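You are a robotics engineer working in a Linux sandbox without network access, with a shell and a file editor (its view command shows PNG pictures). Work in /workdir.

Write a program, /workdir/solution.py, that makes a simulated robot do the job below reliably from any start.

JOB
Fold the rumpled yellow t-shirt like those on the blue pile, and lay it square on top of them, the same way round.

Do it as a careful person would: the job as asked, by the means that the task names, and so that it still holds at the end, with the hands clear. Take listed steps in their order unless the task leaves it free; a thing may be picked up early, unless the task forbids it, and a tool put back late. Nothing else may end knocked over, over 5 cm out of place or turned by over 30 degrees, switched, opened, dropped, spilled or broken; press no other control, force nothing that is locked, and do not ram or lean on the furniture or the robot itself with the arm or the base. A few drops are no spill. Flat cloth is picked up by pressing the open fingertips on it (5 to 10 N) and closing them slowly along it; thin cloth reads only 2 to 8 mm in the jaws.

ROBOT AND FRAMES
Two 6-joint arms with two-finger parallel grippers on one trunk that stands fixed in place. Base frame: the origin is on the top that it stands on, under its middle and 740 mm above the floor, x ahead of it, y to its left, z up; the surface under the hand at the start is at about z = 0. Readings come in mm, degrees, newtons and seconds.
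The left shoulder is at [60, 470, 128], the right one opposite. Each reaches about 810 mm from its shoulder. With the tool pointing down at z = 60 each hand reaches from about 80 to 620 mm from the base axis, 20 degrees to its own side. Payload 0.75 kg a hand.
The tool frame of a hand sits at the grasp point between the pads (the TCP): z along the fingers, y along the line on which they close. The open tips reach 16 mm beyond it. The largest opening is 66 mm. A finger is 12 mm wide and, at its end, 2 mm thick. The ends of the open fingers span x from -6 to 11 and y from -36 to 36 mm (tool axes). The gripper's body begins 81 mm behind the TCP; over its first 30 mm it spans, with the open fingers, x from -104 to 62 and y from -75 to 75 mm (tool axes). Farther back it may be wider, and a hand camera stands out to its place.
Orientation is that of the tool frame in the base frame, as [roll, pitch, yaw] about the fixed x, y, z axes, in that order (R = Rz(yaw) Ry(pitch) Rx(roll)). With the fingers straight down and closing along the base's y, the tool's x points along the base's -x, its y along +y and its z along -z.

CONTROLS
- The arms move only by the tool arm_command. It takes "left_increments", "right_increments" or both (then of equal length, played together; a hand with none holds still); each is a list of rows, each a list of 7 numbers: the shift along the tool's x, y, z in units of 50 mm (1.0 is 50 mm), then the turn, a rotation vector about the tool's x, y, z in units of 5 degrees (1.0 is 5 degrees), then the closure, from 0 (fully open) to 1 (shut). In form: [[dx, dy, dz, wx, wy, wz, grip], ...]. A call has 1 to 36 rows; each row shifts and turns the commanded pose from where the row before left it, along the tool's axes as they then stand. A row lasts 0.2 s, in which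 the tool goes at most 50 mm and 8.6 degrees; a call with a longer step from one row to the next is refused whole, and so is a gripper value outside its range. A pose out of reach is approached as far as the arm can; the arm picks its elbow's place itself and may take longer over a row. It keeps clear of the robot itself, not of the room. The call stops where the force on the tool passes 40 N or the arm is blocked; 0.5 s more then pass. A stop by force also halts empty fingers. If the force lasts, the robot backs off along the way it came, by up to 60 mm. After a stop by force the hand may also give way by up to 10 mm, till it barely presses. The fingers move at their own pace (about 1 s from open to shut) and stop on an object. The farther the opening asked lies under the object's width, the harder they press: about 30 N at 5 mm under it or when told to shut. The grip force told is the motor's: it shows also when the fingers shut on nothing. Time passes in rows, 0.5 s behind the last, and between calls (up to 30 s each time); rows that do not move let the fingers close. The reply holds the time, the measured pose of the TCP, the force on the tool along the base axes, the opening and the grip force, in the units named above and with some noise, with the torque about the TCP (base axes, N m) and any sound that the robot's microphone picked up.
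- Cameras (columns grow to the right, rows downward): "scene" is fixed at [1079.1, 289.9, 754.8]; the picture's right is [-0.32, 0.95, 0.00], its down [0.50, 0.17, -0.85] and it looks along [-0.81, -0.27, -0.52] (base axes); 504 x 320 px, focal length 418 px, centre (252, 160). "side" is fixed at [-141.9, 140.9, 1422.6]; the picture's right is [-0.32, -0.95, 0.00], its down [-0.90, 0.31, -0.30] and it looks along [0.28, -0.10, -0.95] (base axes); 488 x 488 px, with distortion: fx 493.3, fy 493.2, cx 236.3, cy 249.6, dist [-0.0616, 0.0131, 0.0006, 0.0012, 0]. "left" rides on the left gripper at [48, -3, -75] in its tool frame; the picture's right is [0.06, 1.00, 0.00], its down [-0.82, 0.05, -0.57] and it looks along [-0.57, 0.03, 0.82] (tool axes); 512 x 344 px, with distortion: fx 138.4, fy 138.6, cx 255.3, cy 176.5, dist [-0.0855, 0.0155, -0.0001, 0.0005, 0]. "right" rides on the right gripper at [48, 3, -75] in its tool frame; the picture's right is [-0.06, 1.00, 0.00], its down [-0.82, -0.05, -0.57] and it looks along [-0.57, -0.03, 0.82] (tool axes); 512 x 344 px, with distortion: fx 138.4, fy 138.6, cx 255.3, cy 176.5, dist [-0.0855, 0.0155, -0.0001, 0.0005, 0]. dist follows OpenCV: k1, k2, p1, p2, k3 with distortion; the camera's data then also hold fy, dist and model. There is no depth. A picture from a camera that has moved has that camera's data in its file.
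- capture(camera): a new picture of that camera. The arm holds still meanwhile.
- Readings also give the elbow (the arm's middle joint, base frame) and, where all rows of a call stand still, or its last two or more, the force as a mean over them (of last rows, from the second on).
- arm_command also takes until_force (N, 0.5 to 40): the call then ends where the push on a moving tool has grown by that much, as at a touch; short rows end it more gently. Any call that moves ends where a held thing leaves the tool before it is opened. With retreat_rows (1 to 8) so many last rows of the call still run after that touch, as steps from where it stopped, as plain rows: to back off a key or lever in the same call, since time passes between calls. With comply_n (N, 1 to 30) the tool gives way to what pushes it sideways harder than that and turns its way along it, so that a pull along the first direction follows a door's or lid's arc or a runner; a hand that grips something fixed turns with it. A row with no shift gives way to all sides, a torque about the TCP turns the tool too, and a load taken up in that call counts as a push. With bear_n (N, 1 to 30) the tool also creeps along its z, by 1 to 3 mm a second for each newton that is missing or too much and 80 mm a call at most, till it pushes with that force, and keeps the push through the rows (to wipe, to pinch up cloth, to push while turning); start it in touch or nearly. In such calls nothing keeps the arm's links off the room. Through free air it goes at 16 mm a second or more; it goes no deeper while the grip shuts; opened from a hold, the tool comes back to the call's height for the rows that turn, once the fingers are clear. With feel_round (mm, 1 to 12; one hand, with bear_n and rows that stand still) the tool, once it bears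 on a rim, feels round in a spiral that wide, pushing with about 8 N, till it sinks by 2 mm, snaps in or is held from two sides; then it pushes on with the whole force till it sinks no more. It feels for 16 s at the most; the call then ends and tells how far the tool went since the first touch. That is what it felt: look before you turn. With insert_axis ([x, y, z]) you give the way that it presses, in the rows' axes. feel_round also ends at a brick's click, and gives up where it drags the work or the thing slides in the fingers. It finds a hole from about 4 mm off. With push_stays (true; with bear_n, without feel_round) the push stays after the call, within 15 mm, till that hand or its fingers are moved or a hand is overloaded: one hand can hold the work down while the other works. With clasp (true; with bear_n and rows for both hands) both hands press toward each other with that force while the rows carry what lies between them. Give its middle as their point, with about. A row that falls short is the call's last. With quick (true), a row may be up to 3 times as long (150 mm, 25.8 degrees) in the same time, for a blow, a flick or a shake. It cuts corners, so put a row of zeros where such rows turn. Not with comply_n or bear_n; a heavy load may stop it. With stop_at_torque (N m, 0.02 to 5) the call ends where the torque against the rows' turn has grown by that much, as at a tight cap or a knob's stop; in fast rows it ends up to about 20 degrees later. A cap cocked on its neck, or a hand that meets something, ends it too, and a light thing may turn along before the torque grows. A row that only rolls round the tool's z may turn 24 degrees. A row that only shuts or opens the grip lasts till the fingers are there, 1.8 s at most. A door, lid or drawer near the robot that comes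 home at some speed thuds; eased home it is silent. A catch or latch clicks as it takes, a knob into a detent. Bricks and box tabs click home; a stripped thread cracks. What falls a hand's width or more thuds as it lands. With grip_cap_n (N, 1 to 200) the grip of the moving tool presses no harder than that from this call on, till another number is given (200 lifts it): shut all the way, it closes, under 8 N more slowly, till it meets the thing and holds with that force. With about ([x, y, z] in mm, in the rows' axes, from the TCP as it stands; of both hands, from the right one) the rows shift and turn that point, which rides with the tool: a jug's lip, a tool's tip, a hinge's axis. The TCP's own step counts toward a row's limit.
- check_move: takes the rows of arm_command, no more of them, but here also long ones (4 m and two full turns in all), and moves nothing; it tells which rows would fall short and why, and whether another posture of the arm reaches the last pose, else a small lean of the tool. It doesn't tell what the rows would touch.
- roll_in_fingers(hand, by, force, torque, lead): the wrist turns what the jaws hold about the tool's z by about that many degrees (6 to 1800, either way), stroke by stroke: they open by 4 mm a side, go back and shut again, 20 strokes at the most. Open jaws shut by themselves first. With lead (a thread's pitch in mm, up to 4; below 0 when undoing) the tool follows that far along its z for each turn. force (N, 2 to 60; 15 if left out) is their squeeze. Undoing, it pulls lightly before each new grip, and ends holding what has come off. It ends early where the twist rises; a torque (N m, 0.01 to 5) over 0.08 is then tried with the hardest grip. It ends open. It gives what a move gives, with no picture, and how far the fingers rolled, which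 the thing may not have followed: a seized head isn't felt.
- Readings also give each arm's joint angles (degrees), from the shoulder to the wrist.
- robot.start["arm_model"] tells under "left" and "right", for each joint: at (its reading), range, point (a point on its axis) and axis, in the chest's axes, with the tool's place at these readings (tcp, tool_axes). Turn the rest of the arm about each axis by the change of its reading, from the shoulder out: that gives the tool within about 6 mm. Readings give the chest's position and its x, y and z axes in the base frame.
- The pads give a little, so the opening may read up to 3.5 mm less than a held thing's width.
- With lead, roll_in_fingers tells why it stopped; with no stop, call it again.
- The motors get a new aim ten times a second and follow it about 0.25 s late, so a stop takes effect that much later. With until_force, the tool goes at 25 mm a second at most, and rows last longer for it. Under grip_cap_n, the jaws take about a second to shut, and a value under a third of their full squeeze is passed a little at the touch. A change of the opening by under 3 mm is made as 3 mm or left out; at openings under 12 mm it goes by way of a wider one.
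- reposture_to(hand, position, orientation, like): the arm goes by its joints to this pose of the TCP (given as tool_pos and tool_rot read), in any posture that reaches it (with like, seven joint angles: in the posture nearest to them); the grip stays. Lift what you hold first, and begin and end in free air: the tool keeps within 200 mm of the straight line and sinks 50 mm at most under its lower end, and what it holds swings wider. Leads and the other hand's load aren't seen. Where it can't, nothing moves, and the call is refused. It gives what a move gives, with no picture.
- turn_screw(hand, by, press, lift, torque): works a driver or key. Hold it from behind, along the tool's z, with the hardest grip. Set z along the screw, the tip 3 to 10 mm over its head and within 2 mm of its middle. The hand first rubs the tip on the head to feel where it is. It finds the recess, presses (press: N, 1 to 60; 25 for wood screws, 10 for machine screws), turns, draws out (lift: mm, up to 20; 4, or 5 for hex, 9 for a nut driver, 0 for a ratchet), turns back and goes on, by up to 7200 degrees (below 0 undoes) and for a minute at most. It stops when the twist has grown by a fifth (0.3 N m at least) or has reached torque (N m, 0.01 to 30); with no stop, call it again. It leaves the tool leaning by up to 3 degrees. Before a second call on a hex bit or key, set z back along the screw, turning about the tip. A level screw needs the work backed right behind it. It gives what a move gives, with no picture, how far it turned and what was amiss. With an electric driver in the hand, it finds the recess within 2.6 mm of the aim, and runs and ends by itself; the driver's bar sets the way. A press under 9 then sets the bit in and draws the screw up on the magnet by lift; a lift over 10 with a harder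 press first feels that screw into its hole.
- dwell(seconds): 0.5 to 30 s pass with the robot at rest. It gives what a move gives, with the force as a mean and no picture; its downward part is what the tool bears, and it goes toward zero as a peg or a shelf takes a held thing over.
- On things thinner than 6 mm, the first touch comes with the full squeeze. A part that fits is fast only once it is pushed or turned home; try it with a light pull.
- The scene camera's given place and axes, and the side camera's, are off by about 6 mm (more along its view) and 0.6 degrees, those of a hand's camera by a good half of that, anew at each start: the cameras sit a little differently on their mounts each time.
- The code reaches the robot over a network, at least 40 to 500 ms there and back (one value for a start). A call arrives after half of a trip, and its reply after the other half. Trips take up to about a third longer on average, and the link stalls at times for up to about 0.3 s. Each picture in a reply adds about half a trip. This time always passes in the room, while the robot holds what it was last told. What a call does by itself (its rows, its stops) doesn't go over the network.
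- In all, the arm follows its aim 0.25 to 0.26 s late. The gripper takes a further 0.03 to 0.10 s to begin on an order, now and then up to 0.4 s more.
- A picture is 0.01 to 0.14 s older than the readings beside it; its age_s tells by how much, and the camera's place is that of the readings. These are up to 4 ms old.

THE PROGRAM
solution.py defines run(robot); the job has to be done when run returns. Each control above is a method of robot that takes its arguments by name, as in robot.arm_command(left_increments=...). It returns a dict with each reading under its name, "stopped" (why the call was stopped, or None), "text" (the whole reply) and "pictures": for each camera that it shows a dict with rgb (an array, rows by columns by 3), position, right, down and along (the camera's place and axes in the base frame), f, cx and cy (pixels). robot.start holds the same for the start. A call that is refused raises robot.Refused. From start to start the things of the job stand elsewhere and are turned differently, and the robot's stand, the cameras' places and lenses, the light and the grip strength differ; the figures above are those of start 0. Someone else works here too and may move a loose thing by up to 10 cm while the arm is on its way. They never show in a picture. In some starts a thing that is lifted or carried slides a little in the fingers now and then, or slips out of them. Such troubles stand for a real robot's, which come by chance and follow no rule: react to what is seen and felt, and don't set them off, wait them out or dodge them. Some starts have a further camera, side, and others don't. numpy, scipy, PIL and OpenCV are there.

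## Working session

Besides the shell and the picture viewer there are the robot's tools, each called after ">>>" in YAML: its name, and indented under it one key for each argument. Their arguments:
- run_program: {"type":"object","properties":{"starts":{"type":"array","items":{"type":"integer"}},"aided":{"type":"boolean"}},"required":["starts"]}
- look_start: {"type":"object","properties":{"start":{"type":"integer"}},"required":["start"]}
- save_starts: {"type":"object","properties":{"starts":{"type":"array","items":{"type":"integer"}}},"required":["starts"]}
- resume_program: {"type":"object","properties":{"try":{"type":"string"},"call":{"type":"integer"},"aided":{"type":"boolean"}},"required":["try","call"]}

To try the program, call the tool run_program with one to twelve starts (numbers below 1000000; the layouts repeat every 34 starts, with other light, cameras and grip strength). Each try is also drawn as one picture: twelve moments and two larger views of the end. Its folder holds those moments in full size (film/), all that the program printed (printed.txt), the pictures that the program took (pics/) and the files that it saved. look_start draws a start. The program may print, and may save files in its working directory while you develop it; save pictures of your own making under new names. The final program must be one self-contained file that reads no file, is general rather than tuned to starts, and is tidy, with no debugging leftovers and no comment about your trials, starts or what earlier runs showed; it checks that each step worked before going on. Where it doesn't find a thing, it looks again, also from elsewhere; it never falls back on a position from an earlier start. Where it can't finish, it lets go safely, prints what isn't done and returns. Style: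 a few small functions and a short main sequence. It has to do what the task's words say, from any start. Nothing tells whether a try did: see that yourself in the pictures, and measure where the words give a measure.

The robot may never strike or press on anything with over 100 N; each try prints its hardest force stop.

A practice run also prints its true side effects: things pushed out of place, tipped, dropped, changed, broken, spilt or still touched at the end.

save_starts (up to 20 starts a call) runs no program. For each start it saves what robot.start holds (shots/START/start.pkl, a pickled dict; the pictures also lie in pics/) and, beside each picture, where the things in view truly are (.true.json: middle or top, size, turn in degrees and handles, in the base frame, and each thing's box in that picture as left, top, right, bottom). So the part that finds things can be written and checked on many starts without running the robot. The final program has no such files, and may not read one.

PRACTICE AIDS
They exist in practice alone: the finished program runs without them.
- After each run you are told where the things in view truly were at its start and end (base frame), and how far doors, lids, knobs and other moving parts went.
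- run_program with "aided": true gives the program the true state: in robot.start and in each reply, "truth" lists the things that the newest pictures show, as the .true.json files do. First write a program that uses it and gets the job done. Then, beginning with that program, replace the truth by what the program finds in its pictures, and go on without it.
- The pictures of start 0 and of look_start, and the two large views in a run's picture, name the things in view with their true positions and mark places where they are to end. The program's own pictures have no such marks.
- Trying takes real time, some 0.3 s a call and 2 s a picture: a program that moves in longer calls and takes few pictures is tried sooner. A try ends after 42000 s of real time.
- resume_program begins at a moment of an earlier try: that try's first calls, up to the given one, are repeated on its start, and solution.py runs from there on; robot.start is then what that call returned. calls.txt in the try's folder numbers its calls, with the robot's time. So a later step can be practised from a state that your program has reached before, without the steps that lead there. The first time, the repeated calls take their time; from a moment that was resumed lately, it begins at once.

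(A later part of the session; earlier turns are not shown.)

```bash
cd /workdir; cat dev/p0_dev.py dev/p2_sight.py dev/p3_room.py
```

```text
import os as _os, time as _time, json as _json, traceback as _tb
import numpy as np, cv2
_T0 = _time.time()
_LOG = open("log.txt", "a")
START = int(_os.getcwd().split("start")[-1].split("_")[0]) if "start" in _os.getcwd() else -1
RESUMED = False
_N = [0]; TRUTH = {}; LAST = [None, None]; _MOS = [None, None]
def log(*a):
    print("[%5.0f]" % (_time.time() - _T0), *a, file=_LOG, flush=True)
def note_truth(r):
    for x in r.get("truth", []) or []:
        if "yellow" in x["name"]: TRUTH["shirt"] = x
        if "blue" in x["name"] and x["centre"][2] > 20: TRUTH["pile"] = x
        if "blue" in x["name"] and x["centre"][2] < 20: TRUTH["lower"] = x["centre"][:2] + [x["yaw"]]
    return r
def log_reading(r, aim, hands):
    note_truth(r)
    s = "t=%.1f" % r["t"]
    for h in hands:
        s += " | %s %s e%s w%.1f F%s" % (h[0], np.round(r[h + "_tool_pos"]).astype(int).tolist(), np.round(np.array(r[h + "_tool_pos"]) - aim[h][0]).astype(int).tolist(), r[h + "_gripper_width"], np.round(r[h + "_wrist_force"]).astype(int).tolist())
    extra = [l for l in r["text"].split("\n") if l and not l.startswith(("t:", "left_", "right_", "chest", "left joints", "right joints", "stops so"))]
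    log(s, r["stopped"] or "", [e for e in extra if e != r["stopped"]] or "")
def save(tag, rgb):
    _N[0] += 1; log("saved", _N[0], tag)
    cv2.imwrite("d%03d_%s.jpg" % (_N[0], tag), np.ascontiguousarray(rgb[..., ::-1]), [cv2.IMWRITE_JPEG_QUALITY, 92])
def mark(img, xy, col=(255, 0, 0), r=4):
    cv2.circle(img, tuple(int(v) for v in np.round(to_cell(np.asarray(xy)[:2]))), r, col, 1, cv2.LINE_AA)
def draw(img, poly, col):
    cv2.polylines(img, [np.round(to_cell(poly)).astype(np.int32)], True, col, 1)
def mark_truth(img):
    t = TRUTH.get("shirt")
    if t:
        for p, c in zip(t["own_corners"] + [t["neck"]], [(0, 0, 255), (0, 160, 255), (255, 0, 255), (160, 0, 160), (0, 0, 0)]):
            mark(img, p, c, 2); mark(img, p, c, 1)
        log("truth", t["own_corners"], t["neck"], t.get("lies_open"), t.get("top_z"))
def rgb_of(view):
    return np.ascontiguousarray(np.clip(view.top * 190, 0, 255).astype(np.uint8) * (view.sharpness > 0)[..., None])
def merge_picture(view, shift, votes, k):
    img = np.dstack([moved(c, shift) for c in np.moveaxis(rgb_of(view), 2, 0)]).astype(np.uint8)
    good = moved((view.known | grown(blob(view.yellow), 0)) & (view.sharpness > 0), shift) > 0
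    if k: img = np.where((good & ~_MOS[1])[..., None], img, _MOS[0]); good |= _MOS[1]; log("merged", k, shift)
    _MOS[:] = img, good
    return img
def show_shirt(tag, points=(), poly=None, text=""):
    img = np.ascontiguousarray(LAST[0]).copy(); mark_truth(img)
    for p in points: mark(img, p, (255, 0, 0), 5)
    if poly is not None: draw(img, poly, (0, 110, 0))
    img = img[70:370, 90:470].copy(); cv2.putText(img, text, (4, 292), 0, 0.6, (255, 0, 0), 2); save(tag, img)
def show_sight(view, mask, shift, pose):
    img = rgb_of(view); draw(img, outline(mask) + shift, (0, 110, 0)); mark_truth(img); p = pose[:2] + shift
    for s in (1, -1): mark(img, p + s * 22 * direction(pose[3] + 90), (255, 0, 0), 2)
    c, r = np.round(to_cell(p)).astype(int); img = np.pad(img, ((60, 60), (60, 60), (0, 0)))
    save("sight", cv2.resize(img[r:r + 120, c:c + 120], None, fx=2, fy=2, interpolation=cv2.INTER_CUBIC))
def snap(arms, tag):
    save(tag, arms.picture("scene")["rgb"]); t = TRUTH.get("shirt")
    if t: log("truth", t["own_corners"], t["neck"], t.get("lies_open"), t.get("top_z"))
P = dict(halves=START % 4 < 2, side=20, lean=17, taut=1.05, snaps=0, lower=0, slack=4, yaw=0)
def hang_snap(arms):
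    for c in ("scene", "side"): save("hang" + c, arms.picture(c)["rgb"])
    t = TRUTH.get("shirt"); log("hang", {h: (arms.measured(h)[0] + arms.measured(h)[1].apply([0, 0, 16])).round().tolist() for h in HANDS}, t["own_corners"], t["neck"])
VIEW = [None]
def show_laid(tag, view, frame):
    uu = np.dstack(np.meshgrid(np.arange(150, -150, -1.0), np.arange(140, -140, -1.0), indexing="ij")); c = to_cell(frame.origin + uu @ frame.axes).astype(np.float32)
    im = cv2.remap(rgb_of(view), c[..., 0], c[..., 1], cv2.INTER_CUBIC); cv2.rectangle(im, (140 - 88, 150 - 106), (140 + 88, 150 + 106), (255, 0, 0), 1); save(tag, im)
FIT = []


CELL = 2.5
X_TOP, Y_LEFT = 800.0, 700.0
GRID = np.dstack(np.meshgrid(np.arange(X_TOP, -200, -CELL), np.arange(Y_LEFT, -700, -CELL), indexing="ij")).astype(np.float32)
LIKELY_ERRORS = np.repeat([1.2, 0.15, 3, 1, 0.15], [1, 2, 3, 3, 3])


class Frame:
    """A place and heading on the table: frame(u, v) lies u along the heading and v to its left."""

    def __init__(self, origin, angle=0.0):
        self.origin, self.angle = np.asarray(origin, float), angle
        self.axes = np.array([direction(angle), direction(angle + 90)])

    def __call__(self, *uv):
        return self.origin + np.squeeze(np.asarray(uv, float)) @ self.axes

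    def local(self, points):
        return (points - self.origin) @ self.axes.T


def to_cell(xy):
    xy = np.asarray(xy, float)
    return np.stack([(Y_LEFT - xy[..., 1]) / CELL, (X_TOP - xy[..., 0]) / CELL], -1)


def distance(point):
    return np.linalg.norm(GRID - np.float32(point), axis=2)


def disc(reach):
    size = 2 * int(reach / CELL) + 1
    return cv2.getStructuringElement(cv2.MORPH_ELLIPSE, (size, size))


def grown(mask, by):
    return (cv2.dilate if by > 0 else cv2.erode)(mask.astype(np.uint8), disc(abs(by))) > 0


def opened(mask, by):
    return grown(grown(mask, -by), by)


def blob(mask):
    """The largest piece of a mask, without specks, cracks and holes."""
    labels = ndimage.label(opened(opened(opened(mask, 3), -8), 5))[0]
    return ndimage.binary_fill_holes(labels == 1 + np.bincount(labels.ravel(), minlength=2)[1:].argmax())


def depth(mask):
    """Millimetres inside the mask, negative outside."""
    inner, outer = (cv2.distanceTransform(m.astype(np.uint8), cv2.DIST_L2, 5) for m in (mask, ~mask))
    return (inner - outer) * CELL


def outline(mask):
    cells = max(cv2.findContours(mask.astype(np.uint8), cv2.RETR_EXTERNAL, cv2.CHAIN_APPROX_NONE)[0], key=len)[:, 0]
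    return GRID[cells[:, 1], cells[:, 0]].astype(float)


def painted(polygon):
    return cv2.fillPoly(np.zeros(GRID.shape[:2], np.uint8), [np.round(to_cell(polygon) * 4).astype(np.int32)], 1, shift=2) > 0


def project(picture, z):
    """Pixels at which a picture shows the grid at height z; far outside for cells that it can't show."""
    points = np.dstack([GRID, np.full(GRID.shape[:2], z, np.float32)])
    rays = (points - np.float32(picture["pose"][0])) @ np.float32(picture["pose"][1].as_matrix())
    ahead = np.maximum(rays[..., 2], 1e-3)
    x, y = np.clip(rays[..., 0] / ahead, -9, 9), np.clip(rays[..., 1] / ahead, -9, 9)
    k1, k2, p1, p2, k3 = np.float32(picture.get("dist", np.zeros(5)))
    r2 = x * x + y * y
    gain = np.where(r2 < 6, 1 + r2 * (k1 + r2 * (k2 + r2 * k3)), 9)
    u = picture["cx"] + picture["f"] * (x * gain + 2 * p1 * x * y + p2 * (r2 + 2 * x * x))
    v = picture["cy"] + picture.get("fy", picture["f"]) * (y * gain + 2 * p2 * x * y + p1 * (r2 + 2 * y * y))
    return u.astype(np.float32), v.astype(np.float32)


def past_fingers(aside, row, margin=0):
    """Whether a hand's camera sees past its open fingers at these pixels."""
    return (row < 138 + 0.14 * np.abs(aside) - margin) | (np.abs(aside) < 0.3 * row - 15 - margin)


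def landmarks(picture):
    """Rays to the distinct spots in a hand's picture, and their looks."""
    grey = cv2.resize(picture["rgb"].mean(2).astype(np.uint8), None, fx=2, fy=2, interpolation=cv2.INTER_CUBIC)
    rows, columns = np.indices(grey.shape) / 2
    free = past_fingers(columns - picture["cx"], rows, 6).astype(np.uint8)
    spots, looks = cv2.SIFT_create(800, contrastThreshold=0.02).detectAndCompute(grey, free)
    if len(spots) < 2:
        return np.ones((2, 3)), np.zeros((2, 128), np.float32)
    lens = np.array([(picture["f"], 0, picture["cx"]), (0, picture.get("fy", picture["f"]), picture["cy"]), (0, 0, 1)])
    pixels = np.array([[s.pt] for s in spots]) / 2 - 0.25
    flat = cv2.undistortPointsIter(pixels, lens, np.array(picture.get("dist", np.zeros(5)), float), None, None, (3, 100, 1e-9))
    rays = np.c_[flat[:, 0], np.ones(len(flat))]
    return picture["pose"][1].apply(rays / np.linalg.norm(rays, axis=1, keepdims=True)), looks


def calibrate(hand, pictures):
    """The errors of an arm's joints and camera mount that make the rays to each landmark in its pictures meet."""
    marks = [landmarks(p) for p in pictures]
    pairs = [(i, j, marks[i][0][best.queryIdx], marks[j][0][best.trainIdx]) for i, j in combinations(range(len(marks)), 2)
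             for best, second in cv2.BFMatcher().knnMatch(marks[i][1], marks[j][1], k=2) if best.distance < 0.7 * second.distance]
    errors = np.zeros(12)
    if len(pairs) < 80:
        return errors
    first, second, rays, others = map(np.array, zip(*pairs))
    cameras, effects = np.array([p["pose"][0] for p in pictures]), np.array([p["effects"] for p in pictures])
    middle = SHOULDER[hand] + [390, 0, 80]
    at_work = joint_effects(hand, middle, DOWN, middle)[:, :3]

    def misfit(errors, tolerance):
        places, turns = displaced(cameras, Rotation.identity(), errors @ effects)
        a, b, base = turns[first].apply(rays), turns[second].apply(others), places[second] - places[first]
        apart = np.degrees((np.cross(base, a) * b).sum(1) / np.linalg.norm(np.c_[np.cross(base, a), np.cross(base, b)], axis=1))
        FIT[:] = len(apart), np.median(np.abs(apart)).round(3), (np.abs(apart) < 0.2).mean().round(2)  # dev
        return np.r_[np.sign(apart) * np.sqrt(np.log1p((apart / tolerance) ** 2)), errors / LIKELY_ERRORS, errors[:6] @ at_work / 4]

    for tolerance in (2, 0.6, 0.25):
        errors = least_squares(misfit, errors, args=(tolerance,)).x
    log("calibrated", errors.round(1).tolist(), FIT)  # dev
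    return errors


class View:
    """A picture laid on the plane at height z and sorted by colour."""

    def __init__(self, picture, camera, z):
        u, v = project(picture, z)
        rgb = np.ascontiguousarray(picture["rgb"])
        free = (u > 1) & (u < rgb.shape[1] - 2) & (v > 1) & (v < rgb.shape[0] - 2)
        if camera in HANDS:
            free &= past_fingers(u - picture["cx"], v) & (v < 230)
        (u_down, u_right), (v_down, v_right) = np.gradient(u), np.gradient(v)
        self.sharpness = np.abs(u_down * v_right - u_right * v_down) * grown(free, -3)
        top = cv2.remap(rgb, u, v, cv2.INTER_CUBIC).astype(np.float32) + 3
        top /= self.table_colour(top)
        self.top = top  # dev
        r, g, b = np.moveaxis(top, 2, 0)
        self.light = top.min(2)
        tint = 1 - self.light / top.max(2)
        warmth = (np.minimum(r, g) - b) / top.max(2) * (g > 0.62 * r) * (g < 1.03 * r) * (r > 0.15)
        self.yellow = (warmth > 0.23) & grown(opened(warmth > 0.34, 3), 8)
        self.blue = (b > 1.6 * r) & (b > 1.15 * g) & (b > 0.35)
        self.red = (r > 1.7 * g) & (r > 1.5 * b) & (r > 0.45)
        self.green = (g > 1.2 * r) & (g > 1.05 * b) & (g > 0.25)
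        other = ((self.light < 0.5) | (tint > 0.35)) & ~self.yellow & ~self.blue
        self.known = (self.sharpness > 0.04) & ~grown(opened(other, 8), 5)

    def table_colour(self, top):
        near = (self.sharpness > 0.04) & (distance((200, 0)) < 560)
        pale = near & (top.min(2) > 0.72 * top.max(2))
        if pale.sum() < 200:
            return np.float32(200)
        bright = top[pale][:, 1]
        weight = np.cumsum(np.minimum(self.sharpness[pale], 3)[bright.argsort()])
        level = np.sort(bright)[np.searchsorted(weight, 0.8 * weight[-1])]
        return np.median(top[pale][np.abs(bright / level - 1) < 0.1], axis=0)

    def votes(self, mask):
        """+1 where the mask is, -1 where it isn't, 0 where the picture doesn't tell."""
        return (2 * mask.astype(np.float32) - 1) * self.known


def least_clash(votes, reference, slack):
    """The shift that makes one map of votes contradict another least, and in how many cells it then does."""
    room = int(slack / CELL)
    rows, columns = (slice(k.min(), k.max() + 1) for k in np.nonzero(votes))
    window = np.pad(reference, room)[rows.start:rows.stop + 2 * room, columns.start:columns.stop + 2 * room]
    shifts = np.dstack(np.mgrid[room:-room - 1:-1, room:-room - 1:-1]) * CELL
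    clash = sum(cv2.matchTemplate(np.float32(window * s < 0), np.float32(votes[rows, columns] * s > 0), cv2.TM_CCORR) for s in (1, -1))
    best = np.unravel_index((clash + 0.04 * (shifts ** 2).sum(2)).argmin(), clash.shape)
    return shifts[best], clash[best]


def moved(image, shift):
    column, row = -np.round(np.asarray(shift)[::-1] / CELL)
    return cv2.warpAffine(np.float32(image), np.float32([[1, 0, column], [0, 1, row]]), image.shape[::-1])


def box(mask, along):
    """The middle, heading and sides of the rectangle round a mask whose length lies nearest to along."""
    points = outline(mask)
    angle = along + wrap(cv2.minAreaRect(np.float32(points))[2] - along, 90)
    low, high = np.percentile(Frame((0, 0), angle).local(points), (6, 94), axis=0)
    return Frame(Frame((0, 0), angle)((low + high) / 2), angle), high - low + CELL


HALF_SHIRT = np.array([(0, 157), (259, 160), (245, 205), (330, 255), (388, 132), (423, 51), (406, 0)], float)
SHIRT = np.vstack([HALF_SHIRT, HALF_SHIRT[-2::-1] * [1, -1]])
CORNERS = np.array([(1, 1), (1, -1), (-1, -1), (-1, 1)], float)
PILE, PILE_TOP, FLAG = CORNERS * [106, 88], 41.0, (-3, -20)
PARK = {h: at((260, 480 * SIDE[h]), 250, 0, gap=OPENING) for h in HANDS}
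LOOK_ROUND = np.array([(400, 470, 380, 0, 40), (450, 400, 350, -10, 70), (330, 180, 350, -47, 70), (300, 230, 380, -45, 40),
                       (250, 220, 300, -10, 30), (380, 420, 300, -50, 30), (300, 380, 380, 0, 8), (249, 178, 380, -57, 15)])


def view_pose(hand, target, height):
    """A pose from which the hand's camera has the target in the middle of its free view."""
    yaw = azimuth(hand, target)
    for pitch in range(0, 60, 3):
        xy = np.asarray(target) - direction(yaw) * (height * np.tan(np.radians(pitch)) - 45)
        axis = np.append(direction(yaw) * np.sin(np.radians(pitch)), -np.cos(np.radians(pitch)))
        if reachable(hand, np.append(xy, height), axis) and radius(hand, xy) < 730 - height:
            break
    return at(xy, height, yaw, pitch, gap=OPENING)


def look(arms, camera, z):
    return View(arms.picture(camera), camera, z)


def look_at(arms, target, height, z):
    """Looks at a place with the nearer hand, the other one parked."""
    hand = min(HANDS, key=lambda h: radius(h, target))
    drive(arms, {**PARK, hand: view_pose(hand, target, height)})
    return look(arms, hand, z)


def look_round(arms):
    """Looks round with both hands and learns from that how their readings err; gives the views of the table."""
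    pictures, views = {h: [] for h in HANDS}, []
    for pose in LOOK_ROUND:
        arms.move({h: at(pose[:2] * [1, SIDE[h]], pose[2], pose[3] * SIDE[h], pose[4], gap=OPENING) for h in HANDS})
        for h in HANDS:
            pictures[h].append(arms.picture(h))
    for h in HANDS:
        errors = calibrate(h, pictures[h])
        arms.errors[h] += errors
        views += [View({**p, "pose": displaced(*p["pose"], errors @ p["effects"])}, h, 0) for p in pictures[h][-2:]]
    return views


def table_in(views):
    """The cells that most views show as table top, or as cloth lying on it."""
    votes = 0
    for view in views:
        covered = grown(opened(view.yellow | view.blue, 8), 30)
        votes += view.sharpness * np.where(covered, 0.3, view.votes(cv2.blur(view.light, (5, 5)) > 0.82))
    return blob(opened(blob(votes > 0), 70))


def pile_in(view, near, collar=None):
    """The pile's mask and frame, heading to its collar: the print's red flag is nearer to that than its green."""
    around = (view.sharpness > 0) & (distance(near) < 240)
    top = blob((view.blue | view.red | view.green) & around)
    if collar is not None and top.sum() * CELL ** 2 < 28000:
        top = blob((view.blue | view.yellow) & around)
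    red, green = (GRID[colour & grown(top, -5)] for colour in (view.red, view.green))
    if collar is None and min(len(red), len(green)) > 30:
        collar = heading(red.mean(0) - green.mean(0))
    if top.sum() * CELL ** 2 < 28000 or collar is None:
        return top, None
    return top, box(top, collar)[0]


def refine(view, seen, mask, point, slack=60):
    """How far from where a mask has it a close view shows the part round a point."""
    votes = view.votes(seen) * (distance(point) < 110)
    if not (votes > 0).any():
        raise Trouble("the cloth is not where it was seen")
    return -least_clash(votes, np.where(mask, 1, -1), slack)[0]


class Room:
    """What is known of the table, and where on it the pile lies."""

    def __init__(self, arms):
        self.arms, self.pile, self.skew = arms, None, np.zeros(2)
        self.cameras = [c for c in ("side", "scene") if c in arms.robot.start["pictures"]]
        self.cameras = ["side", "scene"] if arms.robot.start["t"] > 0 else self.cameras  # dev
        self.cameras = self.cameras[-1:] if START % 2 == 0 else self.cameras  # dev
        views = [look(arms, c, 0) for c in self.cameras] + look_round(arms)
        self.table = table_in(views)
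        blue = blob((sum(v.sharpness * v.votes(v.blue) for v in views) > 0) & self.table)
        if not blue.any():
            raise Trouble("the blue pile was not found")
        self.find_pile(GRID[blue].mean(0))
        self.hem_hand, self.sleeve_hand = HANDS if self.pile.origin[1] > 0 else HANDS[::-1]
        self.far = SIDE[self.hem_hand]

    def find_pile(self, near, collar=None):
        """Measures the pile from above."""
        for height in (290, 330, 290):
            top, pile = pile_in(look_at(self.arms, near, height, PILE_TOP), near, collar)
            if pile and np.linalg.norm(pile.origin - near) < 35:
                log("pile", pile.origin.round(), round(pile.angle), TRUTH.get("pile", {}).get("centre"), TRUTH.get("pile", {}).get("yaw"), TRUTH.get("lower"))  # dev
                self.pile = pile
                return pile
            near = GRID[top].mean(0) if top.any() else near
        raise Trouble("the blue pile could not be measured")

    def crowding(self, points):
        """Squared millimetres by which points come too near the table's edge, the pile or the robot."""
        free = depth(self.table & ~painted(self.pile(PILE * 1.08)) & (distance((0, 0)) > 55))
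        cells = np.moveaxis(to_cell(points)[..., ::-1], -1, 0)
        return np.maximum(20 - ndimage.map_coordinates(free, cells, order=0, mode="nearest"), 0) ** 2

    def cost(self, frame, shape, effort):
        shape = np.asarray(shape, float)
        body = [shape.mean(0) + size * (p + share * (q - p) - shape.mean(0))
                for p, q in zip(shape, np.roll(shape, 1, 0)) for share in np.arange(0, 1, 45 / np.linalg.norm(q - p)) for size in (1, 0.7)]
        return self.crowding(np.array([frame(p) for p in body])).sum(0) + effort(frame)

    def plan(self, angles, shape, effort):
        """The frame that keeps a shape on free table and asks the least effort of the arms."""
        origins = GRID[::5, ::5].reshape(-1, 2)
        origins = origins[(origins[:, 0] > 0) & (origins[:, 0] < 600) & (np.abs(origins[:, 1]) < 420)]
        costs = np.array([self.cost(Frame(origins, a), shape, effort) + 2 * (a - np.mean(angles)) ** 2 for a in angles])
        turn, place = np.unravel_index(costs.argmin(), costs.shape)
        log("plan", origins[place], angles[turn], round(costs.min()))  # dev
        return Frame(origins[place], angles[turn])

    def find_shirt(self, z=3.0):
        """The shirt's mask, and whether its print shows; the hands look where the fixed cameras can't, and fix its place."""
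        self.arms.move(PARK)
        around = grown(self.table, 50)
        votes, unseen, printed = np.zeros(around.shape, np.float32), np.ones(around.shape, bool), np.zeros(around.shape, bool)
        places = [(280, 150), (280, -150), (150, 280), (150, -280)]
        view, cameras = look(self.arms, self.cameras[0], z), self.cameras[1:]
        for _ in range(7):
            new = view.votes(view.yellow) * around
            shift = least_clash(new, votes, 45)[0] if ((new > 0) & (votes > 0)).sum() > 800 else (0, 0)
            votes = np.where(votes != 0, votes, moved(new, shift))
            printed |= moved((view.red | view.green) & (view.sharpness > 0), shift) > 0
            picture = merge_picture(view, shift, votes, _)  # dev
            shirt = blob(votes > 0)
            hidden = opened(grown(shirt, 15) & ~shirt & (votes == 0) & unseen & around, 4)
            found = shirt.sum() * CELL ** 2 > 12000
            if found and hidden.sum() < 70:
                break
            if cameras:
                view = look(self.arms, cameras.pop(), z)
            elif found or places:
                target = GRID[hidden][np.argsort(GRID[hidden][:, 1])[hidden.sum() // 2]] if found else places.pop(0)
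                view = look_at(self.arms, target, 330, z)
                unseen &= (view.sharpness < 0.15) & (distance(target) > 60)
        if not found:
            raise Trouble("the yellow shirt was not found")
        if not self.skew.any() and shirt.sum() * CELL ** 2 > 55000:
            view = look_at(self.arms, GRID[shirt].mean(0), 330, z)
            self.skew = 0.1 - least_clash(view.votes(view.yellow) * grown(shirt, 90), votes, 60)[0]
            log("skew", self.skew)  # dev
        LAST[:] = [np.dstack([moved(c, self.skew) for c in np.moveaxis(picture, 2, 0)]).astype(np.uint8), shirt]  # dev
        return moved(shirt, self.skew) > 0, (opened(printed, 3) & grown(shirt, -10)).sum() > 50


def strain(hand, points, limit):
    """Squared millimetres by which points lie outside a hand's easy reach."""
    reach, x = radius(hand, points), points[..., 0]
    cramped = np.maximum(200 - reach, 0) + np.maximum(115 - np.where(points[..., 1] * SIDE[hand] < 0, x, np.linalg.norm(points, axis=-1)), 0)
    return np.maximum(reach - limit, 0) ** 2 + 9 * cramped ** 2 + np.maximum(30 - x, 0) ** 2 + 1e-3 * (reach - 450) ** 2


def strains(*pairs):
    """The effort of taking the pairs (first, second, limit) with left and right hand, and the other way round."""
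    return [sum(strain(one, first, limit) + strain(OTHER[one], second, limit) for first, second, limit in pairs) for one in HANDS]


def share_out(*pairs):
    """The hands for the first and the second points of the pairs."""
    return HANDS if np.argmin(strains(*pairs)) == 0 else HANDS[::-1]
```

```bash
cd /workdir; cat dev/p4_grip.py dev/p5_spread.py
```

```text
def grip_pose(hand, point, closing, z=0.0):
    """The least turned and leant pose that sets both fingertips level at a point."""
    base = azimuth(hand, point)
    wanted = wrap(closing - 90 - base, 180)
    options = [(abs(wanted) * (1 - share) + 0.5 * pitch, base + wanted * share, pitch)
               for share in np.linspace(0, 1, 10) for pitch in range(0, 50, 2)]
    for _, yaw, pitch in sorted(options):
        axis = np.append(direction(yaw) * np.sin(np.radians(pitch)), -np.cos(np.radians(pitch)))
        if reachable(hand, np.append(point + 6 * direction(base), z + 12), axis):
            return at(point, z, yaw, pitch)
    raise Trouble("a part of the shirt lies out of reach")


def backed(hand, pose, back, ahead=0.0, gap=OPENING):
    """The pose drawn back along its fingers and moved toward where its camera looks."""
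    point = pose[:3] - attitude(hand, pose).apply([ahead, 0, back])
    point[:2] *= max(1, (20 + back) / np.linalg.norm(point[:2]))
    return np.r_[point, pose[3:6], gap]


def drive(arms, *steps, speed=220):
    """Moves, and checks that the hands got there and that the shut ones still hold the shirt."""
    holding = [h for h in HANDS if arms.way[h][6] == 0]
    if not arms.move(*steps, speed=speed):
        raise Trouble("a hand was held up")
    if any(arms.gap(h) < 0.6 for h in holding):
        raise Trouble("the shirt slipped out")


def sight(arms, mask, poses, z):
    """Corrects grip poses by what each hand's camera sees from just above them."""
    shifts = {h: np.zeros(2) for h in poses}
    for _ in range(3):
        aimed = {h: poses[h] + np.r_[shifts[h], np.zeros(5)] for h in poses}
        drive(arms, {h: backed(h, aimed[h], 105, 18) for h in poses})
        before = dict(shifts)
        for h in poses:
            view = look(arms, h, z)
            shifts[h] = shifts[h] + refine(view, view.yellow, moved(mask, shifts[h]) > 0, aimed[h][:2])
            show_sight(view, mask, shifts[h], poses[h])  # dev
        if all(np.linalg.norm(shifts[h] - before[h]) < 30 for h in poses):
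            break
    log("sight", shifts)  # dev
    return {h: poses[h] + np.r_[shifts[h], np.zeros(5)] for h in poses}


def close_on(arms, poses, gap, **press):
    """Sets the open fingertips on the cloth and closes them along it."""
    drive(arms, {h: backed(h, poses[h], 45, gap=gap) for h in poses}, {**{h: backed(h, poses[h], 2, gap=gap) for h in poses}, "speed": 70})
    if not arms.move({**{h: arms.shifted(h) for h in poses}, "rows": 2}, {h: arms.shifted(h, gap=0) for h in poses}, **press):
        arms.move({h: arms.shifted(h, gap=0) for h in poses})
    log("closed", {h: arms.gap(h) for h in poses})  # dev


def pinch(arms, mask, poses, gap=50, least=0.8):
    """Pinches the shirt at each hand's pose; a hand that misses tries again, wider, farther in and rolled a little."""
    inside = GRID[mask]
    for roll in (4, -8, 4, 0):
        close_on(arms, sight(arms, mask, poses, 3 + max(p[2] for p in poses.values())), gap, bear_n=7)
        missed = [h for h in poses if not least < arms.gap(h) < 25]
        if not missed:
            return
        release(arms, missed)
        poses, gap = {h: poses[h] + np.r_[5 * inward(inside, poses[h][:2]), 0, 0, 0, roll, 0] for h in missed}, gap + 6
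    raise Trouble("the shirt could not be pinched")


def release(arms, hands, gap=40):
    arms.move({h: arms.shifted(h, gap=gap) for h in hands}, {h: backed(h, arms.way[h], 40, gap=gap) for h in hands},
              {h: backed(h, arms.shifted(h, dz=85), 45, gap=gap) * [1, 1, 1, 1, 0.7, 0.7, 1] for h in hands})


def inward(inside, point):
    return unit(inside[np.linalg.norm(inside - point, axis=1) < 55].mean(0) - point)


def extreme(mask, toward, near=(0, 0), within=np.inf):
    """The outline's farthest point along a heading."""
    points = outline(mask)
    return points[np.argmax(points @ direction(toward) - 3 * np.maximum(np.linalg.norm(points - near, axis=1) - within, 0))]


def pinch_tip(arms, mask, hand, tip):
    way = inward(GRID[mask], tip)
    pinch(arms, mask, {hand: grip_pose(hand, tip + 18 * way, heading(way))}, 46)


def pinch_edge(arms, mask, corners):
    """Takes an edge by its two corners, the jaws closing across it."""
    across = heading(corners["left"] - corners["right"]) + 90
    pinch(arms, mask, {h: grip_pose(h, c + 18 * inward(GRID[mask], c), across) for h, c in corners.items()}, 40)


HEM_GRIP, CUFF_GRIP = np.array([18.0, 149.0]), np.array([292.0, 220.0])
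CREASE = np.array([(24.0, 79.0), (384.0, 97.0)])
HALF_WIDTH = np.array([(30.0, 79.0), (350.0, 87.0)])
FOLDED_ONCE = np.vstack([HALF_SHIRT, [(423, -51), (406, -90), (0, -72)]])
STRIP_GRIP, HEM_GOAL, SPINE = 66.0, 342.0, 200.0
REACH = 610.0


def pick_up(arms, room, shirt):
    """Takes a fold of the shirt near its middle, from a heap without pressing it flat; gives the hand that has it."""
    heaped = shirt.sum() * CELL ** 2 < 55000
    for z, press in [(29, {})] * int(heaped) + [(4, {"bear_n": 7}), (4, {"bear_n": 9})]:
        view = look_at(arms, GRID[shirt].mean(0), 300, 20)
        if heaped:
            shirt = blob(view.yellow & (view.sharpness > 0) & grown(shirt, 130))
        if not (shirt & view.yellow).any():
            raise Trouble("the shirt is no longer where it was seen")
        inside = GRID[depth(shirt) > min(40, depth(shirt).max() - 3)]
        point = inside[np.linalg.norm(inside - GRID[shirt].mean(0), axis=1).argmin()]
        hand = room.hem_hand if radius(room.hem_hand, point) < 620 else room.sleeve_hand
        z += PILE_TOP * (np.abs(room.pile.local(point)) < PILE[0] + 30).all()
        pose = grip_pose(hand, point, azimuth(hand, point) + 90, z)
        arms.move({**PARK, hand: backed(hand, pose, 110)})
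        close_on(arms, {hand: pose}, OPENING, **press)
        if arms.gap(hand) > 1.5:
            return hand
        release(arms, [hand], OPENING)
    raise Trouble("the shirt could not be picked up")


def take_lowest(arms, room, holder, taker, length):
    """Hangs the shirt from one hand, trails it on the table and pinches its end."""
    for _ in range(3):
        reach = length + 50 if taker == holder else 320
        lane = room.plan(90 * SIDE[holder] + np.arange(-45, 46, 15), [(-50, 85), (-50, -85), (reach, -85), (reach, 85)],
                         lambda f: strain(holder, f(0, 0), 560) + strain(holder, f(length, 0), 540) + strain(taker, f(40, 0), 500) + strain(taker, f(160, 0), 600))
        yaw, stop = azimuth(holder, lane.origin), lane(length, 0)
        drive(arms, {holder: arms.shifted(holder, dz=120)}, {holder: at(lane.origin, length + 90, yaw), OTHER[holder]: PARK[OTHER[holder]]})
        drive(arms, {holder: at(lane(30, 0), length, yaw)}, {holder: at(stop, length / 3, (yaw + azimuth(holder, stop)) / 2)})
        if taker == holder:
            set_down(arms, holder)
        end = lane(80, 0)
        for height in (300, 170):
            arms.move({taker: view_pose(taker, end, height)})
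            view = look(arms, taker, 3)
            tail = blob(view.yellow & (view.sharpness > 0) & grown(room.table, 50))
            if not tail.any():
                raise Trouble("the shirt's end was not seen")
            end = extreme(tail, lane.angle + 180)
        if radius(taker, end) < REACH:
            return pinch_tip(arms, tail, taker, end)
        length = max(length + REACH - 50 - radius(taker, end), 200)
    raise Trouble("the shirt's end stayed out of reach")


def set_down(arms, hand):
    arms.move({hand: arms.shifted(hand, dz=min(0, 90 - arms.way[hand][2]))})
    release(arms, [hand], OPENING)


def span(arms):
    return np.linalg.norm(arms.way["left"][:3] - arms.way["right"][:3])


def lay(arms, line, width, rise, fall, lower=0.0):
    """Hangs the shirt from both hands, draws it back to a line by way of points (distance, height) and lets go.

    The left hand holds a point that much lower on the hanging shirt than the right.
    """
    turn = wrap(line.angle + 90 - heading(arms.way["left"] - arms.way["right"]))
    facing = {h: line.angle - 90 * SIDE[h] for h in HANDS}
    yaws = {h: facing[h] + np.clip(wrap(arms.way[h][3] + turn - facing[h]), -20, 20) for h in HANDS}
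    drops = {h: max(lower * SIDE[h], 0) for h in HANDS}

    def poses(out, z):
        ahead, down = direction(np.interp(z, (25, 250), (0, 90)))
        while True:
            step = {h: at(line(out + ahead * drops[h], SIDE[h] * width / 2), z - down * drops[h], yaws[h]) for h in HANDS}
            if out <= 0 or all(np.linalg.norm(step[h][:3] - SHOULDER[h]) < 745 for h in HANDS):
                return {h: leaning(step[h], line.angle, 25 * ahead) for h in HANDS}
            out -= 10

    drive(arms, {h: arms.shifted(h, dz=max(0, 110 - arms.way[h][2])) for h in HANDS}, *(poses(*p) for p in rise))
    drive(arms, *(poses(*p) for p in fall), poses(0, 25), speed=240)
    release(arms, HANDS)


def open_up(arms, room, shirt, cuff):
    """Gets a sleeve into one hand and the hem corner opposite into the other, and lays the shirt out from them."""
    hem, sleeve = room.hem_hand, room.sleeve_hand
    if cuff is None:
        take_lowest(arms, room, pick_up(arms, room, shirt), sleeve, 400)
        if arms.way[hem][6] == 0:
            set_down(arms, hem)
    else:
        arms.move({hem: PARK[hem]})
        pinch_tip(arms, shirt, sleeve, cuff)
    take_lowest(arms, room, sleeve, hem, 490)
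    log("span", span(arms))  # dev
    width = min(span(arms) + 10, 470)
    corner, free = (0, SIDE[hem] * width / 2), (320, SIDE[hem] * (width / 2 - 110))
    line = room.plan(np.arange(-35, 36, 5), [corner, free, (200, -SIDE[hem] * 90), (0, -corner[1])],
                     lambda f: strain(hem, f(corner), 560) + strain(sleeve, f(free), 590) + strain(sleeve, f(0, -corner[1]), 560))
    lay(arms, line, width, [(190, 400), (380, 400)], [(400, 310), (130, 130)])


def folding_effort(frame, far):
    """How hard it is for the arms to fold a shirt that lies in this frame."""
    lines = [(HEM_GRIP, CUFF_GRIP), (HEM_GRIP * [1, -1], (340, -180)), CREASE * [1, -1]]
    sides = sum(np.minimum(*strains((*(frame(np.multiply(p, [1, far])) for p in line), 600))) for line in lines)
    hem = np.minimum(*strains(*((frame(u, STRIP_GRIP), frame(u, -STRIP_GRIP), limit) for u, limit in ((18, 630), (HEM_GOAL, 700)))))
    return sides + hem + np.minimum(*strains((frame(SPINE, STRIP_GRIP), frame(SPINE, -STRIP_GRIP), 570)))


def folding_place(room):
    """Where to lay the shirt flat: with the collar away from the pile, so that the folded shirt is not in its way."""
    return room.plan(90 * SIDE[room.sleeve_hand] + np.arange(-20, 21, 5), SHIRT, lambda f: folding_effort(f, room.far))


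def lay_side(arms, room, place, shirt, corners):
    """Lifts the shirt by the hem corner and sleeve of one side and draws it flat toward the robot."""
    pinch_edge(arms, shirt, corners)
    width, lower = min(span(arms) + 8, 330) * direction(9)
    line = Frame(place(175, -180 * room.far), place.angle + 90 * room.far)
    lay(arms, line, width, [(260, 500)], [(510, 480), (410, 280), (270, 105)], room.far * lower)


def far_side(shirt):
    """The hem corner and upper sleeve edge of the farthest side that shows its armpit, a notch with a long and a short leg."""
    points, sides = outline(shirt), []
    hull = np.sort(ConvexHull(points).vertices)
    for first, last in zip(hull, np.roll(hull, -1)):
        bay = np.roll(points, -first, 0)[:(last - first) % len(points) + 1]
        along, across = np.abs(Frame(bay[0], heading(bay[-1] - bay[0])).local(bay).T)
        if across.max() > 28 and along[-1] > 130:
            end, cuff = (bay[0], bay[-1]) if along[across.argmax()] > along[-1] / 2 else (bay[-1], bay[0])
            armpit = Frame(bay[across.argmax()], heading(bay[across.argmax()] - end))
            side = np.sign(armpit.local(cuff)[1])
            hem = extreme(shirt, armpit.angle + 135 * side, armpit(-230, 0), 90)
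            sleeve = extreme(shirt, armpit.angle + 65 * side, armpit(60, 80 * side), 90)
            outward = side * armpit.axes[1, 0]
            if 235 < np.linalg.norm(hem - sleeve) < 385 and outward > -0.2 and min(hem[0], sleeve[0]) > 60:
                sides.append((outward, hem, extreme(shirt, armpit.angle, sleeve, 55)))
    return max(sides, key=lambda s: s[0])[1:] if sides else ()


def fit_shirt(shirt, place, far):
    """The frame (at the hem, heading to the collar) in which the shirt's middle and far side look most as if flat."""
    shape, points = FOLDED_ONCE * [1, far], GRID[shirt]

    def laid(angle):
        local = Frame((0, 0), angle).local(points)
        frame = Frame(Frame((0, 0), angle)(local[:, 0].mean() - 220, far * (np.percentile(far * local[:, 1], 85) - 140)), angle)
        model = painted(frame(shape))
        counts = painted(frame(np.array([(-60, -60), (480, -60), (480, 310), (-60, 310)]) * [1, far]))
        shift, clash = least_clash(np.where(model, 1, -1) * counts, np.where(shirt, 1, -1), 80)
        return 1 - clash / model.sum(), angle, Frame(frame.origin + shift, angle)

    rough = max(laid(place.angle + turn) for turn in range(-30, 31, 6))[1]
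    likeness, _, frame = max(laid(rough + turn) for turn in range(-4, 5))
    return frame, likeness


def side_corners(shirt, frame, side):
    """A side's hem corner and sleeve tip, and how far they lie from where a flat shirt has them."""
    places = frame(0, 157 * side), frame(330, 255 * side)
    corners = [extreme(shirt, frame.angle + side * turn, place, 110) for turn, place in zip((135, 70), places)]
    return corners, sum(np.linalg.norm(c - p) for c, p in zip(corners, places))


def edge(mask, frame, u, side):
    """How far to one side the mask reaches at u."""
    points = frame.local(GRID[mask])
    across = side * points[np.abs(points[:, 0] - u) < 8, 1]
    if not len(across):
        raise Trouble("the shirt does not lie as expected")
    return np.percentile(across, 98)


def turn_over(arms, room, place, shirt, frame, crease):
    """Lifts the shirt by the crease of its far side and draws it back: it lands turned over, that side folded in."""
    hands, across = (room.hem_hand, room.sleeve_hand), Frame(frame.origin, frame.angle + 90)
    ends = [-end * (edge(shirt, across, room.far * v, end) - inset) for end, v, inset in zip((1, -1), crease, (21, 13))]
    points = frame(np.c_[np.clip(ends, CREASE[:, 0] - 25, CREASE[:, 0] + 25), room.far * crease])
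    pinch(arms, shirt, {h: at(p, 0, frame.angle + 90 * (room.far - SIDE[h])) for h, p in zip(hands, points)}, 42, 2.8)
    line = Frame(place(205, -78 * room.far), place.angle + 92 * room.far)
    lay(arms, line, span(arms) + 4, [(250, 400)], [(450, 370), (360, 200), (220, 75)], 32 * room.far)


def fold_near_side(arms, room, place, crease):
    """Turns the spread shirt over till it lies smooth and face down with one side folded; gives its mask, its frame if it
    does, and whether its hem is twisted.

    The crease (its distance from the middle at hem and shoulder) is corrected by how each fold comes out.
    """
    face_up = True
    for turns in range(7):
        shirt, printed = room.find_shirt()
        frame, likeness = fit_shirt(shirt, place, room.far)
        face_up, off = printed or not face_up, side_corners(shirt, frame, room.far)[1]
        log("state", round(likeness, 3), "up" if face_up else "down", round(off), turns, frame.origin.round(), wrap(frame.angle))  # dev
        show_shirt("state", list(frame(CREASE * [1, room.far])), frame(FOLDED_ONCE * [1, room.far]), "%.2f %s %d n%d" % (likeness, "up" if face_up else "down", off, turns))  # dev
        if likeness < 0.89 or off > (55 if turns else 85):
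            break
        if turns and likeness > 0.93 and off < 45:
            short = np.array([v - edge(shirt, frame, u, -room.far) for u, v in HALF_WIDTH])
            log("crease", crease.round(), (HALF_WIDTH[:, 1] - short).round())  # dev
            if not face_up and (np.abs(short) < np.array([17, 11]) + turns).all():
                return shirt, frame, False
            crease[:] = CREASE[:, 1] + np.clip(crease + 0.7 * short - CREASE[:, 1], -18, 18)
        if turns < 6:
            turn_over(arms, room, place, shirt, frame, crease)
    return shirt, None, turns > 0 or off > 90


def spread_out(arms, room):
    """Works on the shirt till it lies face down at the folding place, flat but for its folded near side."""
    place, shirt = folding_place(room), room.find_shirt()[0]
    crease, lays, cuff = CREASE[:, 1].copy(), 0, None
    if RESUMED:  # dev
        return shirt, fit_shirt(shirt, place, room.far)[0]  # dev
    while arms.reading["t"] < TIME_LIMIT:
        side = zip((room.hem_hand, room.sleeve_hand), far_side(shirt) if shirt.sum() * CELL ** 2 > 55000 else ())
        corners = {h: c for h, c in side if radius(h, c) < REACH + 20}
        log("state", "side", "", len(corners), round(shirt.sum() * CELL ** 2 / 1000))  # dev
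        show_shirt("state", list(corners.values()))  # dev
        if len(corners) == 2 and (corners["left"] - corners["right"])[1] > 0 and lays < 2:
            lay_side(arms, room, place, shirt, corners)
            shirt, frame, twisted = fold_near_side(arms, room, place, crease)
            if frame:
                return shirt, frame
            lays += 1 + twisted
        else:
            cuff = corners.get(room.sleeve_hand) if cuff is None or lays else None
            open_up(arms, room, shirt, cuff)
            shirt, lays = room.find_shirt()[0], 0
    raise Trouble("the shirt could not be laid flat in time")
```

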